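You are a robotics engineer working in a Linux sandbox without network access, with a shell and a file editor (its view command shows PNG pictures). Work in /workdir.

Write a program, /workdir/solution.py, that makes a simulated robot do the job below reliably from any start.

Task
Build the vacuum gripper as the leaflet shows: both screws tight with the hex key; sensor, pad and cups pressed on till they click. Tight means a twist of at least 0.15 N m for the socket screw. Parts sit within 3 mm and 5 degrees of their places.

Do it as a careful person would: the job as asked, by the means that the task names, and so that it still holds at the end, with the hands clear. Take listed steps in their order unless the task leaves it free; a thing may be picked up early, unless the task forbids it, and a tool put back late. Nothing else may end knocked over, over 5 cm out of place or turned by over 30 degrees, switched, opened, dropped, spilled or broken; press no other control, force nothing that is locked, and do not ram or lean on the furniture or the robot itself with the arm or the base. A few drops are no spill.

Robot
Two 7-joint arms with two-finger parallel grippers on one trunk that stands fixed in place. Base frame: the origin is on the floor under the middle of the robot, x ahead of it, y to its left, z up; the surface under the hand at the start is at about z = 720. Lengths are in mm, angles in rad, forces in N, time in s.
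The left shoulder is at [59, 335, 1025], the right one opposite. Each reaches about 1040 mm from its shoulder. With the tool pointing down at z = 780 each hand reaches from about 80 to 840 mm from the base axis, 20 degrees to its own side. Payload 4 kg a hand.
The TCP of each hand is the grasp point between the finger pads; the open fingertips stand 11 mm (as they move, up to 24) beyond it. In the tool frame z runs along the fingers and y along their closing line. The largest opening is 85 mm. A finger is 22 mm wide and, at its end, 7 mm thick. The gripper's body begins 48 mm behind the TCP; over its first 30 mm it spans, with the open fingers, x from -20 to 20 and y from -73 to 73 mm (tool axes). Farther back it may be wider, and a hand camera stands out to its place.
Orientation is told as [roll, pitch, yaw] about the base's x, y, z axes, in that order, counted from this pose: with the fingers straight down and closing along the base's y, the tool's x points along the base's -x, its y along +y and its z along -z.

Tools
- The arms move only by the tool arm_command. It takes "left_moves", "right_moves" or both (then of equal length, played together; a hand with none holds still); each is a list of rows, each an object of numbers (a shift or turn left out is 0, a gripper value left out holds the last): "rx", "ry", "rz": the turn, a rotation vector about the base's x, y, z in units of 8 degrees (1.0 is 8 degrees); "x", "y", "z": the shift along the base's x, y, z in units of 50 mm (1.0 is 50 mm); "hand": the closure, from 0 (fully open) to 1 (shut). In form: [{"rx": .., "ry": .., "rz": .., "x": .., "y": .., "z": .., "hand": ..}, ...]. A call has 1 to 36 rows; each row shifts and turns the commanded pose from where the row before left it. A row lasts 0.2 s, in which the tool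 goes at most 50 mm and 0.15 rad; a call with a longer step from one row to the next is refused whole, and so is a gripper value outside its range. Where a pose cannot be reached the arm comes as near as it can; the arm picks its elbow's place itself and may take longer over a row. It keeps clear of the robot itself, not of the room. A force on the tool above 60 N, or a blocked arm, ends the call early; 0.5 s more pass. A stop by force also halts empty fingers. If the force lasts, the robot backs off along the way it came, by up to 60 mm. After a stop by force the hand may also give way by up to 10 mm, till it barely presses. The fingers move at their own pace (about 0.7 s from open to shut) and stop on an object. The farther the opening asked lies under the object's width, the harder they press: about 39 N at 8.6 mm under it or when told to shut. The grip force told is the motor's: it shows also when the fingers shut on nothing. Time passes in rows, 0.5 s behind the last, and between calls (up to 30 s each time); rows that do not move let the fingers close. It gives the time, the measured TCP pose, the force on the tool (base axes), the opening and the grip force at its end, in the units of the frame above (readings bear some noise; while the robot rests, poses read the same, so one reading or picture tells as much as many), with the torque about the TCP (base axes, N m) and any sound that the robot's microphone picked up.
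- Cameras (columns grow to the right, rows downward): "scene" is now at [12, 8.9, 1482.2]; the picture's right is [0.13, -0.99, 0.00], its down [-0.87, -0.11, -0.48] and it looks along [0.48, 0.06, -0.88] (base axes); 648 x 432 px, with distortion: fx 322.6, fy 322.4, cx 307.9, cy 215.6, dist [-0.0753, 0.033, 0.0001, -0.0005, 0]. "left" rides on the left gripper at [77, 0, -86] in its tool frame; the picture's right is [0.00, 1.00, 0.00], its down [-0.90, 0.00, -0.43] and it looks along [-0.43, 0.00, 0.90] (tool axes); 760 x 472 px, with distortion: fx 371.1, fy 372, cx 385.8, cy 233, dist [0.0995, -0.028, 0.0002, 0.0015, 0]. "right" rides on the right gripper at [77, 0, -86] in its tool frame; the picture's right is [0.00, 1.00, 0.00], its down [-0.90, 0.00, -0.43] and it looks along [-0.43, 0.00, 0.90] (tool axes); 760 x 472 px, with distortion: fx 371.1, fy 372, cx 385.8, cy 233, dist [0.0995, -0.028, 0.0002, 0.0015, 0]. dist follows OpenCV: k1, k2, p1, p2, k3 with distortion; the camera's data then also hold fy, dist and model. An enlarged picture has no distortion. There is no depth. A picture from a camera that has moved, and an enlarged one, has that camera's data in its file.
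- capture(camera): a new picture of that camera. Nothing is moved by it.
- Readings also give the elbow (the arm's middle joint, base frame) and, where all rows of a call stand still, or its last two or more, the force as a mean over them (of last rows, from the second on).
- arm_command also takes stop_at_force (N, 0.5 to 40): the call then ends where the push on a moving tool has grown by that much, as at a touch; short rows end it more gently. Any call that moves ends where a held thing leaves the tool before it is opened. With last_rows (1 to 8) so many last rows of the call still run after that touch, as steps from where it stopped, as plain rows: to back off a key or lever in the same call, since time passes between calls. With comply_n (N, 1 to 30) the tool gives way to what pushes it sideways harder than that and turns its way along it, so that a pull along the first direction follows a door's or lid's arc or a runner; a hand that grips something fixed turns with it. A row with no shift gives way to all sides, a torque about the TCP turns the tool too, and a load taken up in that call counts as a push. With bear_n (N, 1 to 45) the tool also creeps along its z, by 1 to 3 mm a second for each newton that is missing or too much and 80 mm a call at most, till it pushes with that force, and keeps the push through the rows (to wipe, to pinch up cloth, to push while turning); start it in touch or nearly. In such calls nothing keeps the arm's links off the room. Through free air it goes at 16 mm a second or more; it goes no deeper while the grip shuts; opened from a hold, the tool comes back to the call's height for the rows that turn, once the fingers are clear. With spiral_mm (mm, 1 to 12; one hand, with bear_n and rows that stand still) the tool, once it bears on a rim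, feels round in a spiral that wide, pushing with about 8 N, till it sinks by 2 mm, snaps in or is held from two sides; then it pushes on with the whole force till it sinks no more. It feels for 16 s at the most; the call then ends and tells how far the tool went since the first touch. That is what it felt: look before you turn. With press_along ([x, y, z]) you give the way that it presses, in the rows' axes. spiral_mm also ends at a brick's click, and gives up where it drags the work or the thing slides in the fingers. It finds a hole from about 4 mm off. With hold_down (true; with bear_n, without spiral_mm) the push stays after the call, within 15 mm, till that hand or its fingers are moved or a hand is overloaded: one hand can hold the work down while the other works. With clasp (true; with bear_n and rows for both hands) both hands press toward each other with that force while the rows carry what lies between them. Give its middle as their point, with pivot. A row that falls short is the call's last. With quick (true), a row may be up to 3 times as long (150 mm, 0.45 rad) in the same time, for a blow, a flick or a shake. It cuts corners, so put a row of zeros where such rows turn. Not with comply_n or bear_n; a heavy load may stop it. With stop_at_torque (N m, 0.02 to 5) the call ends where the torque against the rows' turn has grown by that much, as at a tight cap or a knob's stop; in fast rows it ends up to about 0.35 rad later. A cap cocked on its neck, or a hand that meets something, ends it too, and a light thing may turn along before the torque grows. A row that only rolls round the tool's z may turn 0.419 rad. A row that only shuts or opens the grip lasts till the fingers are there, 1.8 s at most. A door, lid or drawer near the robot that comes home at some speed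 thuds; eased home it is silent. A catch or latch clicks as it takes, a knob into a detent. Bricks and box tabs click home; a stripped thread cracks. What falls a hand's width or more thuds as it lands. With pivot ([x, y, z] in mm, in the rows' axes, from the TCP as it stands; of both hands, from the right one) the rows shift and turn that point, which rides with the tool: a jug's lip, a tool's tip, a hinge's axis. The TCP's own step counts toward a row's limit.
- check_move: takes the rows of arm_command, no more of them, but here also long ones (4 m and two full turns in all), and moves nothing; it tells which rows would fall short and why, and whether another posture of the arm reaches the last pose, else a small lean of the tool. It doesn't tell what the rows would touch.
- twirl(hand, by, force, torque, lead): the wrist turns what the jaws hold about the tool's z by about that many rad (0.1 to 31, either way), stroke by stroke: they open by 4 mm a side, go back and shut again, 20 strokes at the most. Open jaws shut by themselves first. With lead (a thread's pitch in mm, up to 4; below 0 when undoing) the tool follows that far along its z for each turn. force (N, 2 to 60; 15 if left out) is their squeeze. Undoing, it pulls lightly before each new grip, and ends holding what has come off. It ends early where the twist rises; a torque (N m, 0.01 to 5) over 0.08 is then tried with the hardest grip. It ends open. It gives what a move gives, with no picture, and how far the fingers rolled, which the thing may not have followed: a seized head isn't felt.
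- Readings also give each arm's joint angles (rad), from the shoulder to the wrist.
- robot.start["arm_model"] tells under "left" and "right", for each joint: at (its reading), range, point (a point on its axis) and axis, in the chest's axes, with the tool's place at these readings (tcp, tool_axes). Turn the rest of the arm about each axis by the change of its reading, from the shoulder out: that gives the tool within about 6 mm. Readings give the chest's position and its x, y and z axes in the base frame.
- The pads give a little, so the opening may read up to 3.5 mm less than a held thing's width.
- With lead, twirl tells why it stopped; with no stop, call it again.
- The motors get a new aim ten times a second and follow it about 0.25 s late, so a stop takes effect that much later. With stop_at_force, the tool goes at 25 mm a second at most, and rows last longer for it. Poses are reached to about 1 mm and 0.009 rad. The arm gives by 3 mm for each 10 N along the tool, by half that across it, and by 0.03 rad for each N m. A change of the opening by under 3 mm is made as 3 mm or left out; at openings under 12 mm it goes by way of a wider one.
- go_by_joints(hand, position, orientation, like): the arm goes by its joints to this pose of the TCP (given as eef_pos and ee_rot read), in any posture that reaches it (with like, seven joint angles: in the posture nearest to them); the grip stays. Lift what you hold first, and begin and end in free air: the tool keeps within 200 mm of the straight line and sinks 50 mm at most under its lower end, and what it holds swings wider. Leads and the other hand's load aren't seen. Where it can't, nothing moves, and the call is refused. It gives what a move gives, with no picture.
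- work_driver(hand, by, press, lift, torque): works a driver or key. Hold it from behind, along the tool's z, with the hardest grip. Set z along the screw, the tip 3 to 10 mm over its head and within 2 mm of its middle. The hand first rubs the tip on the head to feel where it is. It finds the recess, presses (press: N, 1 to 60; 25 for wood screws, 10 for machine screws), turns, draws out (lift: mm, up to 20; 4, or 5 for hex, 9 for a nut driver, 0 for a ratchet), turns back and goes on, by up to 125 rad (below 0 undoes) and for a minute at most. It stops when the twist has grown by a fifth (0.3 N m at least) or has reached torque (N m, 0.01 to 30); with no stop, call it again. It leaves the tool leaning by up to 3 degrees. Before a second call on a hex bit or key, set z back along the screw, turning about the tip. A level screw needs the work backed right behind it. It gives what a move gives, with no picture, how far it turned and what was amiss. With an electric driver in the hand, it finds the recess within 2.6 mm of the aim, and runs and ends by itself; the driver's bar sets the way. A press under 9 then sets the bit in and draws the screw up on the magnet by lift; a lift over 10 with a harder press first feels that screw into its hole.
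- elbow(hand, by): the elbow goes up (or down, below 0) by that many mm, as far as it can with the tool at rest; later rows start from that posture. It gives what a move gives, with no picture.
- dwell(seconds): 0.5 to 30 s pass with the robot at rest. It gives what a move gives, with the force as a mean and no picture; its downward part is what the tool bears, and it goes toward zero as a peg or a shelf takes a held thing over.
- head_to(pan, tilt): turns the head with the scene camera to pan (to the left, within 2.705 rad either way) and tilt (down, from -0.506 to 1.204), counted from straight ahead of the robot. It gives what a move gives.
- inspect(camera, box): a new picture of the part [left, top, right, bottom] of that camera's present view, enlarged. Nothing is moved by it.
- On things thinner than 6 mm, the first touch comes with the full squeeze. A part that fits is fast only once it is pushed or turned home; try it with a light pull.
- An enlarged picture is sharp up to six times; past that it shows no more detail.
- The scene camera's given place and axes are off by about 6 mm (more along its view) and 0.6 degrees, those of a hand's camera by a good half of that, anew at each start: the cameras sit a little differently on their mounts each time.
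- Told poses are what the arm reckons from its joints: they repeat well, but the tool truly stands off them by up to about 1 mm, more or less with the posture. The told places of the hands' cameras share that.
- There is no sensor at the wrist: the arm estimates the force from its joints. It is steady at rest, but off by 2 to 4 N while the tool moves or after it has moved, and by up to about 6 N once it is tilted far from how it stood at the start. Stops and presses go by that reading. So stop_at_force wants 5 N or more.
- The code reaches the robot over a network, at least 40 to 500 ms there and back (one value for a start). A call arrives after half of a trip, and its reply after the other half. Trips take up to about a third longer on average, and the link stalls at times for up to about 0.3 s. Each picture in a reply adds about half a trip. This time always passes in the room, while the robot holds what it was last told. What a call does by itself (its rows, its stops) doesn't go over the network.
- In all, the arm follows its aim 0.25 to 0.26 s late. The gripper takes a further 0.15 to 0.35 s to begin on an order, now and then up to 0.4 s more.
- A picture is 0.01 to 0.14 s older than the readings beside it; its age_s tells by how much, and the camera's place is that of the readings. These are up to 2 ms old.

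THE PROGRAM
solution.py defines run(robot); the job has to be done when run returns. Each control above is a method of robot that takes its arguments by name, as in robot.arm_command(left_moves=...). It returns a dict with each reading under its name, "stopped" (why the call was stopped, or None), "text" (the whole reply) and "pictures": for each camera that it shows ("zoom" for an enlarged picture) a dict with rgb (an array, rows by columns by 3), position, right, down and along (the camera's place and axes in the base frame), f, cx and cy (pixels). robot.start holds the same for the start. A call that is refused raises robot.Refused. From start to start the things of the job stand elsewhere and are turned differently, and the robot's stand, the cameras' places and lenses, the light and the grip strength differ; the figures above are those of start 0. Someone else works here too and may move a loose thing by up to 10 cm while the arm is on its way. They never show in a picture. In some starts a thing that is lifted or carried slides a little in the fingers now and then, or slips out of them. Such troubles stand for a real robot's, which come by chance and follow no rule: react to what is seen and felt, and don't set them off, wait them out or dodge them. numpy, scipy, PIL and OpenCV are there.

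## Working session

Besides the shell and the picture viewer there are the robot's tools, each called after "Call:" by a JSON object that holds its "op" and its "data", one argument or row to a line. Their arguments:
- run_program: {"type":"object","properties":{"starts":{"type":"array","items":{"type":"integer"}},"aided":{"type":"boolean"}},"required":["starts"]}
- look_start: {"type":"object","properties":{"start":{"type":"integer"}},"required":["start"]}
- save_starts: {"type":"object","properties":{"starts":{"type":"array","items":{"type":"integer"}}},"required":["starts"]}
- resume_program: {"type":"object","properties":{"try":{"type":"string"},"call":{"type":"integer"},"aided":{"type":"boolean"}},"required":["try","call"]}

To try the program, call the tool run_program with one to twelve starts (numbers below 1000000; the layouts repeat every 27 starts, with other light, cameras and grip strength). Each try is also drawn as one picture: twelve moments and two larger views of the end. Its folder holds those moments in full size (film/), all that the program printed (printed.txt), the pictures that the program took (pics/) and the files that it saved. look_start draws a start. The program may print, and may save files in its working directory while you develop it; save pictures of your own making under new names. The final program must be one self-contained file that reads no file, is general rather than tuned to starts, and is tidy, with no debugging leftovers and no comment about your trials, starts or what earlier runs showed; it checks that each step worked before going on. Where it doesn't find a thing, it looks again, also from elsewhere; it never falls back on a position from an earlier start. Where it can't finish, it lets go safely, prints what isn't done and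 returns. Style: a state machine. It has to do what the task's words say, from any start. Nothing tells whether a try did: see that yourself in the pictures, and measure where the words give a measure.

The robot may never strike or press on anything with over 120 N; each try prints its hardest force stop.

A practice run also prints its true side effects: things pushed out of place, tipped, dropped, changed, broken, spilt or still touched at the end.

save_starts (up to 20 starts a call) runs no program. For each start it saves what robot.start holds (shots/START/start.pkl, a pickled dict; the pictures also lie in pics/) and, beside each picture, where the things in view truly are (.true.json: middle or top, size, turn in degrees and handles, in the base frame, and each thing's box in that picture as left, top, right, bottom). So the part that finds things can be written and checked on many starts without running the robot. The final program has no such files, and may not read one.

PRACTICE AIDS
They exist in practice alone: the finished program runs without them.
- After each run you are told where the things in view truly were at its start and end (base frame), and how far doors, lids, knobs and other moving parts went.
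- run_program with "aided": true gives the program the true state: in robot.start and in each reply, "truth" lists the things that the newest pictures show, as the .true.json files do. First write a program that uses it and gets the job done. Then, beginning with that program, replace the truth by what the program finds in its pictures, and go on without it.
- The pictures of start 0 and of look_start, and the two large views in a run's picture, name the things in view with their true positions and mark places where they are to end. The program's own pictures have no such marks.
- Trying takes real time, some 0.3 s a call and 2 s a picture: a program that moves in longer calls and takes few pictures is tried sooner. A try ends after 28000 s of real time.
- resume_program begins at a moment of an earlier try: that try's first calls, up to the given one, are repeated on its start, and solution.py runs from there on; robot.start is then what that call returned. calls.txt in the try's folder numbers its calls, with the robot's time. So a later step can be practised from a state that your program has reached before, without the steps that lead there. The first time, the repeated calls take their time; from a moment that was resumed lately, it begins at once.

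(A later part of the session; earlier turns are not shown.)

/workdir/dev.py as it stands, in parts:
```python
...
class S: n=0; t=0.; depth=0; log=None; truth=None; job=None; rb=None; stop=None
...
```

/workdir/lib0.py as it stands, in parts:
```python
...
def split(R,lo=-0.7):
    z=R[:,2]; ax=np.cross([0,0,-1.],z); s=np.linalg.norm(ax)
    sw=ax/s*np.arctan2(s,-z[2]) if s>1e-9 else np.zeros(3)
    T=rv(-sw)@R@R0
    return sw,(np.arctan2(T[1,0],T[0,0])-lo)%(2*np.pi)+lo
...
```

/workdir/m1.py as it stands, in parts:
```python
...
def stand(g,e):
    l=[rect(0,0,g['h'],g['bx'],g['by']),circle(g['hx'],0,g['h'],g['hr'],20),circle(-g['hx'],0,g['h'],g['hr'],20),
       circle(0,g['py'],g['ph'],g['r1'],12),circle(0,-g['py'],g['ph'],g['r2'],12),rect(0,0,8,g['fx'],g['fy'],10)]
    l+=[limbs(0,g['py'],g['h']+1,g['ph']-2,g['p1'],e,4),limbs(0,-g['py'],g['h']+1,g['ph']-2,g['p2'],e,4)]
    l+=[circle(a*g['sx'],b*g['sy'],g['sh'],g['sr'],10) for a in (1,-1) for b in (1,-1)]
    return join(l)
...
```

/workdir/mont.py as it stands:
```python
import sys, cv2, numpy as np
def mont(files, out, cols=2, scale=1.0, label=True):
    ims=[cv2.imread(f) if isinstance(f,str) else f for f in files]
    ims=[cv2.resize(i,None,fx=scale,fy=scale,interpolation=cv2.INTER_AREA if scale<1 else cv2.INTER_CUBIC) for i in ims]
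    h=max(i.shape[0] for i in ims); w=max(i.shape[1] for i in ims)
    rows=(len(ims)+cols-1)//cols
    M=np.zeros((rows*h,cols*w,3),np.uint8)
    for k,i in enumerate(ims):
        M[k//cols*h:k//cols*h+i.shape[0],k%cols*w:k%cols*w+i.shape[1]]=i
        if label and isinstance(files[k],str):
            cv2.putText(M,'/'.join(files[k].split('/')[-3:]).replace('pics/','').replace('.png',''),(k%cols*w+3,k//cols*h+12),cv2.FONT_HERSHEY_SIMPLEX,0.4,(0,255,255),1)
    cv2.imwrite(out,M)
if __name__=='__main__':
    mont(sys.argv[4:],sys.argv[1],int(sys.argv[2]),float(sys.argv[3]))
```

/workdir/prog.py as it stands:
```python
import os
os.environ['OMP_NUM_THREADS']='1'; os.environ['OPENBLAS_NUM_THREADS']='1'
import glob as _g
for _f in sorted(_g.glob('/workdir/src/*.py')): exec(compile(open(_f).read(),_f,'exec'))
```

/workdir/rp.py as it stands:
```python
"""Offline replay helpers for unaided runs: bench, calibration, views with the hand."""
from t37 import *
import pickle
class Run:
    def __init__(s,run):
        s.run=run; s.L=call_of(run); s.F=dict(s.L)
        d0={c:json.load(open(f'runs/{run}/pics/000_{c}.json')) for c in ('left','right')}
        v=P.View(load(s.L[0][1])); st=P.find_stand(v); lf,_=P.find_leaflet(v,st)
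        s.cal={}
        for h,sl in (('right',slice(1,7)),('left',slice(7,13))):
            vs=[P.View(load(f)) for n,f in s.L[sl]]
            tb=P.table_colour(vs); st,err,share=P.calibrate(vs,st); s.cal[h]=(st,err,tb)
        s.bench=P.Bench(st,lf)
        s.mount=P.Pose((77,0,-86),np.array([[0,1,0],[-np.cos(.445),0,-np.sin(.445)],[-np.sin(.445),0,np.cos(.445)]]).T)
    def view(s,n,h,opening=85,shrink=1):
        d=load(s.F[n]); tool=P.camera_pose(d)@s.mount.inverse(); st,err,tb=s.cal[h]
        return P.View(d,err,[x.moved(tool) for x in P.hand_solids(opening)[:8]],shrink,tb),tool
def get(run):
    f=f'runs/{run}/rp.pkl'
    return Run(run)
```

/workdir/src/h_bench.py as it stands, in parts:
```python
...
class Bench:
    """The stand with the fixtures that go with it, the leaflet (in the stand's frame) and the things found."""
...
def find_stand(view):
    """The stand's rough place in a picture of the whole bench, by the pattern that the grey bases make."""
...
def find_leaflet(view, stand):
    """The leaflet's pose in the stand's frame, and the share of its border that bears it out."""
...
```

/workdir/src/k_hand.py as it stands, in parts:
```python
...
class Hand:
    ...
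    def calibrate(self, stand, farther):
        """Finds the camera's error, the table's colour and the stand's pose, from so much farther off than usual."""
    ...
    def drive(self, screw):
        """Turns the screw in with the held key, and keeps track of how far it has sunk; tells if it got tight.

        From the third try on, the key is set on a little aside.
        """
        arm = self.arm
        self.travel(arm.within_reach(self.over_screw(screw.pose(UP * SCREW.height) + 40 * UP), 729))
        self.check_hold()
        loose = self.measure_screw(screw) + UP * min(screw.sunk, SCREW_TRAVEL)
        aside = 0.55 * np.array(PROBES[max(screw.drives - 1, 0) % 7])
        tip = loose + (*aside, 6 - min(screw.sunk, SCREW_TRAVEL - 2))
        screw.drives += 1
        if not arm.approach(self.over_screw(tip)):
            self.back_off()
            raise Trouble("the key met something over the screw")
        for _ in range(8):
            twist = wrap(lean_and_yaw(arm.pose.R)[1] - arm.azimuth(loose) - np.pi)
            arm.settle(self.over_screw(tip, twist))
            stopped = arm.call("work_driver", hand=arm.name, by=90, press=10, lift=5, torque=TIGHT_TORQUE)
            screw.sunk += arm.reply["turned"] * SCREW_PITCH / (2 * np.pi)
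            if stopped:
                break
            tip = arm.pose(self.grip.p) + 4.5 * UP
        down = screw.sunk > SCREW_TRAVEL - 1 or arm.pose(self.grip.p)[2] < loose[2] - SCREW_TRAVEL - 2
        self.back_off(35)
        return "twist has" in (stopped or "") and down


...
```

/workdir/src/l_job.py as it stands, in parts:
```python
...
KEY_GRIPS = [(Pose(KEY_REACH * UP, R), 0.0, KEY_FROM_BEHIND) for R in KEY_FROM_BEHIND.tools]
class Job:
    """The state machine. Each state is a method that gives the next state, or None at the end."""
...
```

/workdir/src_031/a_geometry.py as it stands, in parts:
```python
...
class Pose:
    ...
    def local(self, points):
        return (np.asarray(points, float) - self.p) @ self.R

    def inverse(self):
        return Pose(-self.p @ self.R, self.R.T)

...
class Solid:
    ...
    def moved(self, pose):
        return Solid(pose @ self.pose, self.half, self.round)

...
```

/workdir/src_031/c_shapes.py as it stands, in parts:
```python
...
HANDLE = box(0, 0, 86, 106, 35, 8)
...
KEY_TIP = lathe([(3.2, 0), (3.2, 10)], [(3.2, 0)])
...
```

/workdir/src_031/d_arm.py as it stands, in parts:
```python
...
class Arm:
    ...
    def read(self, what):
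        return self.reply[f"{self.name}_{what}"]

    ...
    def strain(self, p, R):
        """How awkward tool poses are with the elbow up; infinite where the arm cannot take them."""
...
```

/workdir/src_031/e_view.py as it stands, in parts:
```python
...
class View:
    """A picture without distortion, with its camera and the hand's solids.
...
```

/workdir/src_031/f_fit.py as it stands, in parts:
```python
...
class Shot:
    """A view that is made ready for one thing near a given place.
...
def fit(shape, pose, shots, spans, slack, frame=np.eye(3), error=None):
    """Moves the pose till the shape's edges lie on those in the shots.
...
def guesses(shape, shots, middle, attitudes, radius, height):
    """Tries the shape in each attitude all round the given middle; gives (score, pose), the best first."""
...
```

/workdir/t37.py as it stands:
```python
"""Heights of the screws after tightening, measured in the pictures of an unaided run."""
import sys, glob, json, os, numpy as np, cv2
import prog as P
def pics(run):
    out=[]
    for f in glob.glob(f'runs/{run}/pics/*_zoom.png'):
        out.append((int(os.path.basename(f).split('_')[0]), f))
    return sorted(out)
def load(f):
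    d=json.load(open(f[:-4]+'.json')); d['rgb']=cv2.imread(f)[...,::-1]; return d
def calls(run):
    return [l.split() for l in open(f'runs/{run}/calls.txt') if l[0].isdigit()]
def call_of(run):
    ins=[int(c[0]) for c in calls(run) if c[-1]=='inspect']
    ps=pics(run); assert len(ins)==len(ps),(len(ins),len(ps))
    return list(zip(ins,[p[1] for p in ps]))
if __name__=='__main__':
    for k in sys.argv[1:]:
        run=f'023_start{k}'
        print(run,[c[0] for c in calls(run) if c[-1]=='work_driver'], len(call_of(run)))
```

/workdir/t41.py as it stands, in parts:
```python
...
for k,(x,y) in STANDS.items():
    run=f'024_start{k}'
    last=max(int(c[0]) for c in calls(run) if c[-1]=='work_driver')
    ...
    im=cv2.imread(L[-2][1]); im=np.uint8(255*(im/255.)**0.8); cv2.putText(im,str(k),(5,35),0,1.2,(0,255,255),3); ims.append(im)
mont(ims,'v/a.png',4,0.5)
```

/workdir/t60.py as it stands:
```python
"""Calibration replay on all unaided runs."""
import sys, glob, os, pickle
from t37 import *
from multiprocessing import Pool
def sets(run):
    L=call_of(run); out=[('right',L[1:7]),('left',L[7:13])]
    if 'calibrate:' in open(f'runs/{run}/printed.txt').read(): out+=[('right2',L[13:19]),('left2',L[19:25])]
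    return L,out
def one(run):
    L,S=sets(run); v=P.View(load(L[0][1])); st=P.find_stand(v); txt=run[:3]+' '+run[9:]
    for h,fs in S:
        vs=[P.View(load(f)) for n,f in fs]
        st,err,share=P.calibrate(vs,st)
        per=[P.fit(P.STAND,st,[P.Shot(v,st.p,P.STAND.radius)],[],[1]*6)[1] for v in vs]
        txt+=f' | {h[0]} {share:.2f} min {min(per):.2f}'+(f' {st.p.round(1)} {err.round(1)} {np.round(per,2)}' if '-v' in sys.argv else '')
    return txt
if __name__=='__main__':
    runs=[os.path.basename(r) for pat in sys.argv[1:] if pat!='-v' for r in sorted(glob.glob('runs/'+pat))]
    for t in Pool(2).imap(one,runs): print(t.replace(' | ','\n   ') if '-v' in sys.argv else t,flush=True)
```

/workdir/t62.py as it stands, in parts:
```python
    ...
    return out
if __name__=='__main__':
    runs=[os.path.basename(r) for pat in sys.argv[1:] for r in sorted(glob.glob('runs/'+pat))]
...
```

View /workdir/v/a.png

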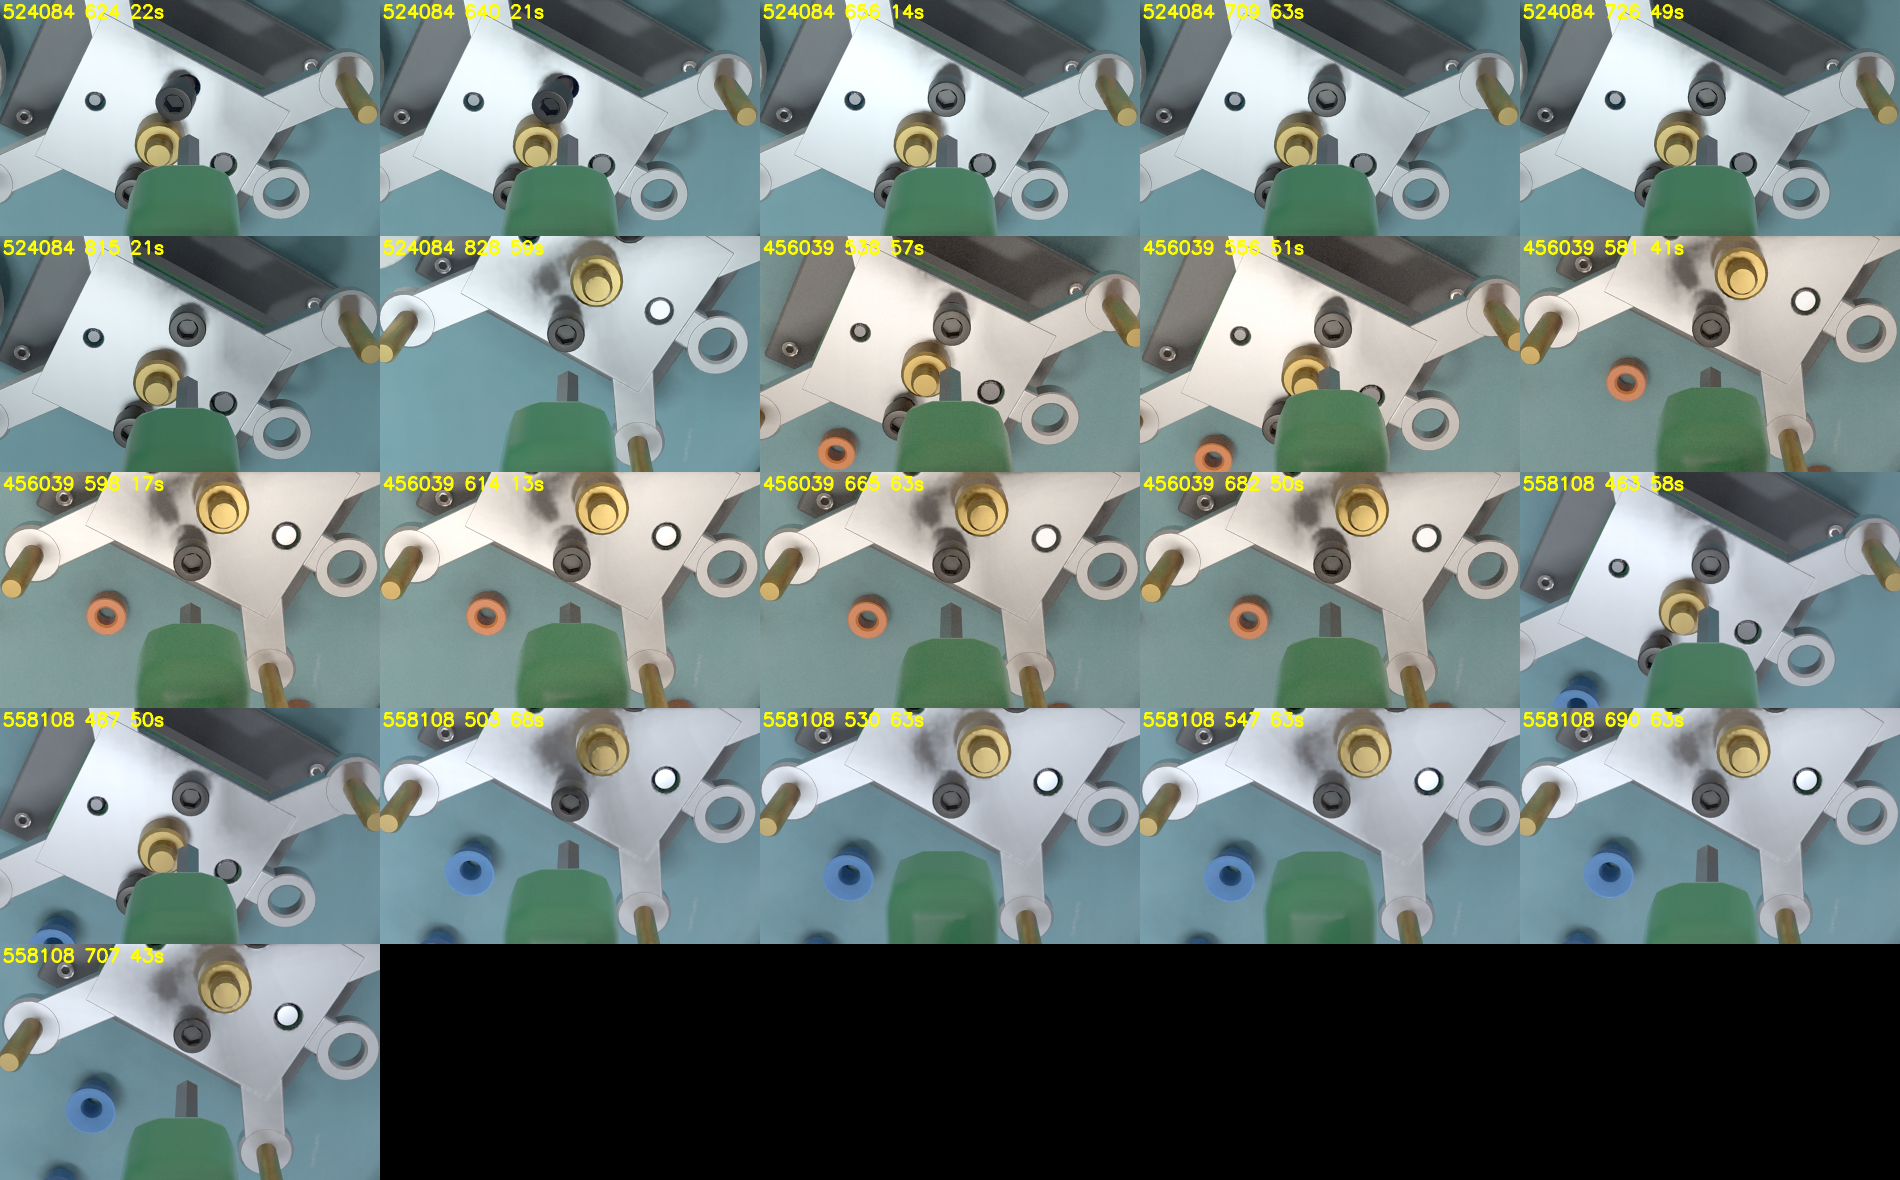

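```bash
cd /workdir && python3 - <<'E'
s=open('t41.py').read()
a=s.index('STANDS='); b=s.index('ims=[]')
s=s[:a]+"""RUN=sys.argv[1]
STANDS={}
for r in sorted(glob.glob(f'runs/{RUN}_start*')):
    L=call_of(os.path.basename(r)); st=P.calibrate([P.View(load(f)) for n,f in L[1:7]],P.find_stand(P.View(load(L[0][1]))))[0]
    STANDS[int(r.split('start')[1])]=st.p[:2]
"""+s[b:].replace("f'024_start{k}'","f'{RUN}_start{k}'").replace("mont(ims,'v/a.png',4,0.5)","mont(ims,'v/a.png',4,0.45)")
open('t64.py','w').write(s)
E
timeout 550 python3 t64.py 031
```

```text
405000 (share, head over plate) far/near: [(0.96, -2.0), (0.31, 1.0)]
422015 (share, head over plate) far/near: [(0.89, -1.0), (0.91, 0.0)]
439028 (share, head over plate) far/near: [(0.97, -2.0), (0.46, 1.0)]
456039 (share, head over plate) far/near: [(0.86, -1.0), (0.38, 0.0)]
473050 (share, head over plate) far/near: [(0.91, -2.0), (0.92, 1.0)]
490061 (share, head over plate) far/near: [(0.94, 0.0), (0.9, 0.0)]
507073 (share, head over plate) far/near: [(0.96, 1.0), (0.87, 0.0)]
524084 (share, head over plate) far/near: [(1.0, -2.0), (0.37, 0.0)]
541096 (share, head over plate) far/near: [(1.0, -1.0), (0.41, 0.0)]
558108 (share, head over plate) far/near: [(0.89, 0.0), (0.48, 0.0)]
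575121 (share, head over plate) far/near: [(0.97, -1.0), (0.42, 0.0)]
592133 (share, head over plate) far/near: [(1.0, 0.0), (0.97, -1.0)]
```

View /workdir/v/a.png

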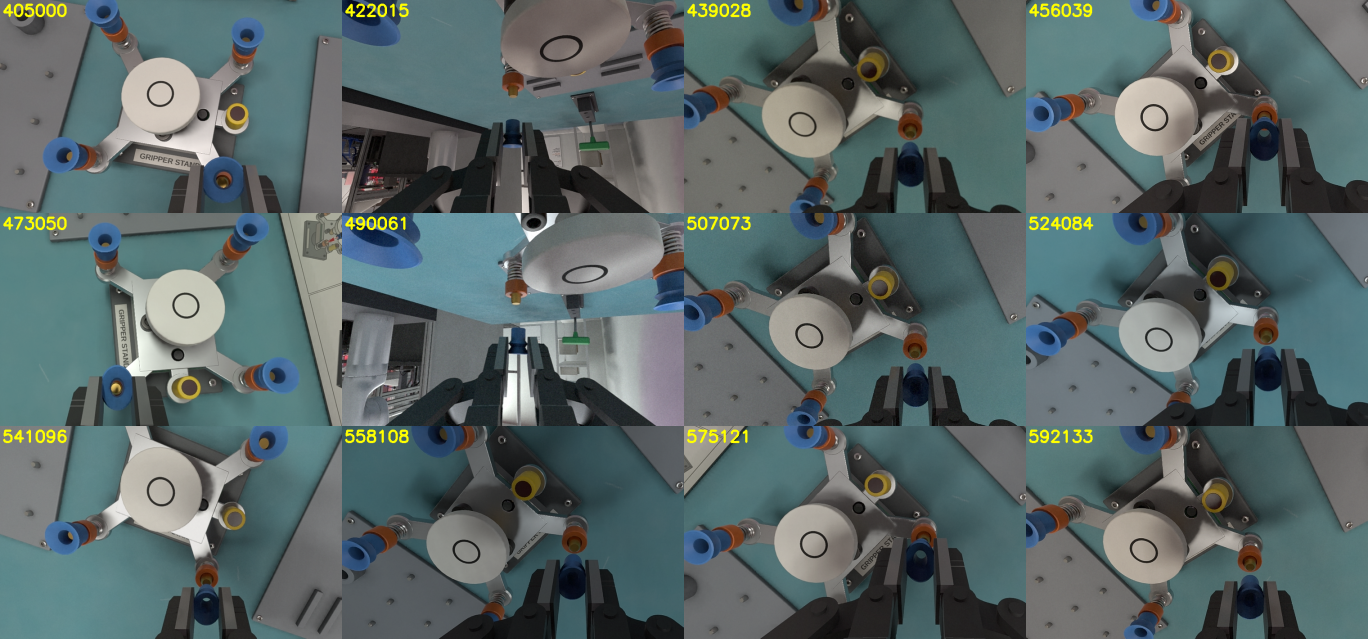

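```bash
cd /workdir && cat > t65.py <<'E'
"""measure_key replay: is the tip found, and how did the following drive go?"""
from rp import *
from multiprocessing import Pool
def one(run):
    R=Run(run); C=calls(run); W=[int(c[0]) for c in C if c[-1]=='work_driver']; T={int(c[0]):float(c[1]) for c in C}
    groups={}
    for w in W: groups.setdefault([n for n,f in R.L if n<w][-2],[]).append(w)
    out=[]
    for n,ws in groups.items():
        v,tool=R.view(n,'right',16,2); key=tool@P.KEY_GRIPS[0][0].inverse()
        shot=P.Shot(v,key.p,P.KEY_TIP.radius,screens=[P.HANDLE.moved(key)])
        g=P.guesses(P.KEY_TIP,[shot],key(P.KEY_TIP.middle),[key.R],10,0)[0][1]
        tip,share,_=P.fit(P.KEY_TIP,g,[shot],P.SPANS,[3,3,0,0,0,0]); q=tool.local(tip.p)
        out.append((run,n,share,q[0],q[1],len(ws),sum(T[w]-T[w-1] for w in ws),R.F[n]))
    return out
if __name__=='__main__':
    runs=[os.path.basename(r) for pat in sys.argv[1:] for r in sorted(glob.glob('runs/'+pat))]
    A=sum(Pool(2).map(one,runs),[]); pickle.dump(A,open('v/tips.pkl','wb'))
    bad=[a for a in A if not(a[2]>0.65 and abs(a[4])<2.5)]
    print(len(A),'looks;',len(bad),'not seen; share pct',np.percentile([a[2] for a in A],[2,5,10,50]).round(2))
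    from mont import mont
    ims=[]
    for a in bad:
        print(a[0],a[1],np.round(a[2:5],2),a[5],round(a[6])); im=cv2.imread(a[7]); im=np.uint8(255*(im/255.)**0.6); cv2.putText(im,f'{a[0][9:]} {a[1]}',(5,45),0,1.6,(0,255,255),4); ims.append(im)
    mont(ims,'v/a.png',5,0.3)
E
timeout 570 python3 t65.py '031_*' '027_*' '024_*' '023_*'
```

```text
131 looks; 10 not seen; share pct [0.52 0.57 0.71 1.  ]
031_start422015 444 [ 0.58 -1.91 -6.88] 4 235
031_start422015 466 [ 0.82 -2.37 -6.95] 5 236
031_start558108 522 [  0.51  -1.47 -11.55] 1 63
031_start558108 539 [  0.51  -1.46 -11.49] 1 63
024_start135009 575 [  0.56   0.43 -10.5 ] 1 47
024_start2035 452 [0.52 0.42 0.63] 4 219
024_start2035 480 [ 0.57 -6.    6.54] 1 31
024_start2035 497 [ 0.57 -6.05  6.79] 1 63
024_start2035 704 [ 0.24 -0.17  0.78] 3 182
023_start24 495 [ 0.58 -0.52 -0.21] 4 216
```

View /workdir/v/a.png

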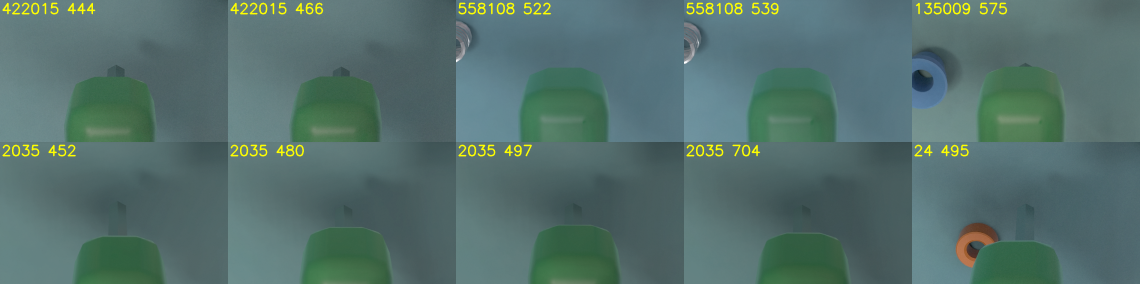

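```bash
cd /workdir && grep -n "calibrate" mock.py dev.py stress.py | head; awk 'length>120 {print FILENAME": "FNR": "length}' src/*.py; timeout 500 python3 -u mock.py 016_start3 260 3 0.12 2>&1 | tail -3
cat > t66.py <<'E'
"""The calibrate / recover states with a first calibration that fails, on recorded pictures."""
from t60 import *
run='031_start473050'; L,S=sets(run)
pics={'right':[load(f) for n,f in S[0][1]],'left':[load(f) for n,f in S[1][1]]}
start=pickle.load(open(sorted(glob.glob('shots/*/start.pkl'))[0],'rb'))
class Rb:
    Refused=type('Refused',(Exception,),{})
Rb.start=start
job=P.Job(Rb); v=P.View(load(L[0][1])); st=P.find_stand(v)
job.bench=job.left.bench=job.right.bench=P.Bench(st,P.find_leaflet(v,st)[0]); count={'left':0,'right':0}
for h in job.hands:
    def shoot(aim,field,h=h):
        k=count[h.arm.name]; count[h.arm.name]+=1; d=dict(pics[h.arm.name][k%6])
        if h.arm.name=='left' and k<6: d['rgb']=d['rgb'][::-1].copy()
        return P.View(d,h.camera.error)
    h.camera.shoot=shoot
    h.travel=lambda goal,w=None,h=h: print('  ',h.arm.name,goal.p.round(),'strain',np.round(h.arm.strain(goal.p,goal.R),1)) if count[h.arm.name]>=6 else None
job.left.measure_leaflet=lambda: print('leaflet')
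job.find_bench=job.calibrate; job.survey=lambda: print('survey',count,job.left.stand.p.round(1),job.left.camera.error.round(1),job.left.camera.table)
job.run()
E
python3 t66.py
```

```text
dev.py:107:    for n in 'find_bench calibrate survey choose look_again pick lay_down insert check fasten fetch_key tighten inspect recover finish search make_sure unblock push'.split():
dev.py:120:    trace(H,'calibrate',False,lambda r,h,*a:fmt(h.stand)+str(h.camera.error))
[450 433s] pick: the cup is not seen where it was
[484 433s] pick: the cup is not seen where it was
[569 433s] The gripper is built.
calibrate: the stand is not recognised by the left camera
   left [588. 128. 875.] strain 1.3
   left [555.  33. 871.] strain 0.6
   left [546.  56. 925.] strain 3.0
   left [511. -37. 883.] strain 0.0
   left [563.  47. 871.] strain 0.6
   left [539.  43. 925.] strain 3.0
leaflet
survey {'left': 12, 'right': 6} [594.1  19.2 720. ] [ 4.3  4.1 -0.9  0.2  2.3 -0.2] [58.051773 94.34482  98.68241 ]
```

```bash
cd /workdir && cp -r src src_032 && cat src/*.py > solution.py && cp solution.py solution_032.py && python3 -c "import solution; print('ok')" && python3 - <<'E'
print([ (610000+i*19013)//27*27+w for i,w in enumerate([24,25,26,1,2,3,4,6,7,12,15,17])])
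E
df -h /workdir | tail -1
```

```text
ok
[610008, 629017, 648026, 667036, 686045, 705054, 724063, 743073, 762109, 781122, 800133, 819143]
/dev/vda        252G   17G   65G  21% /
```

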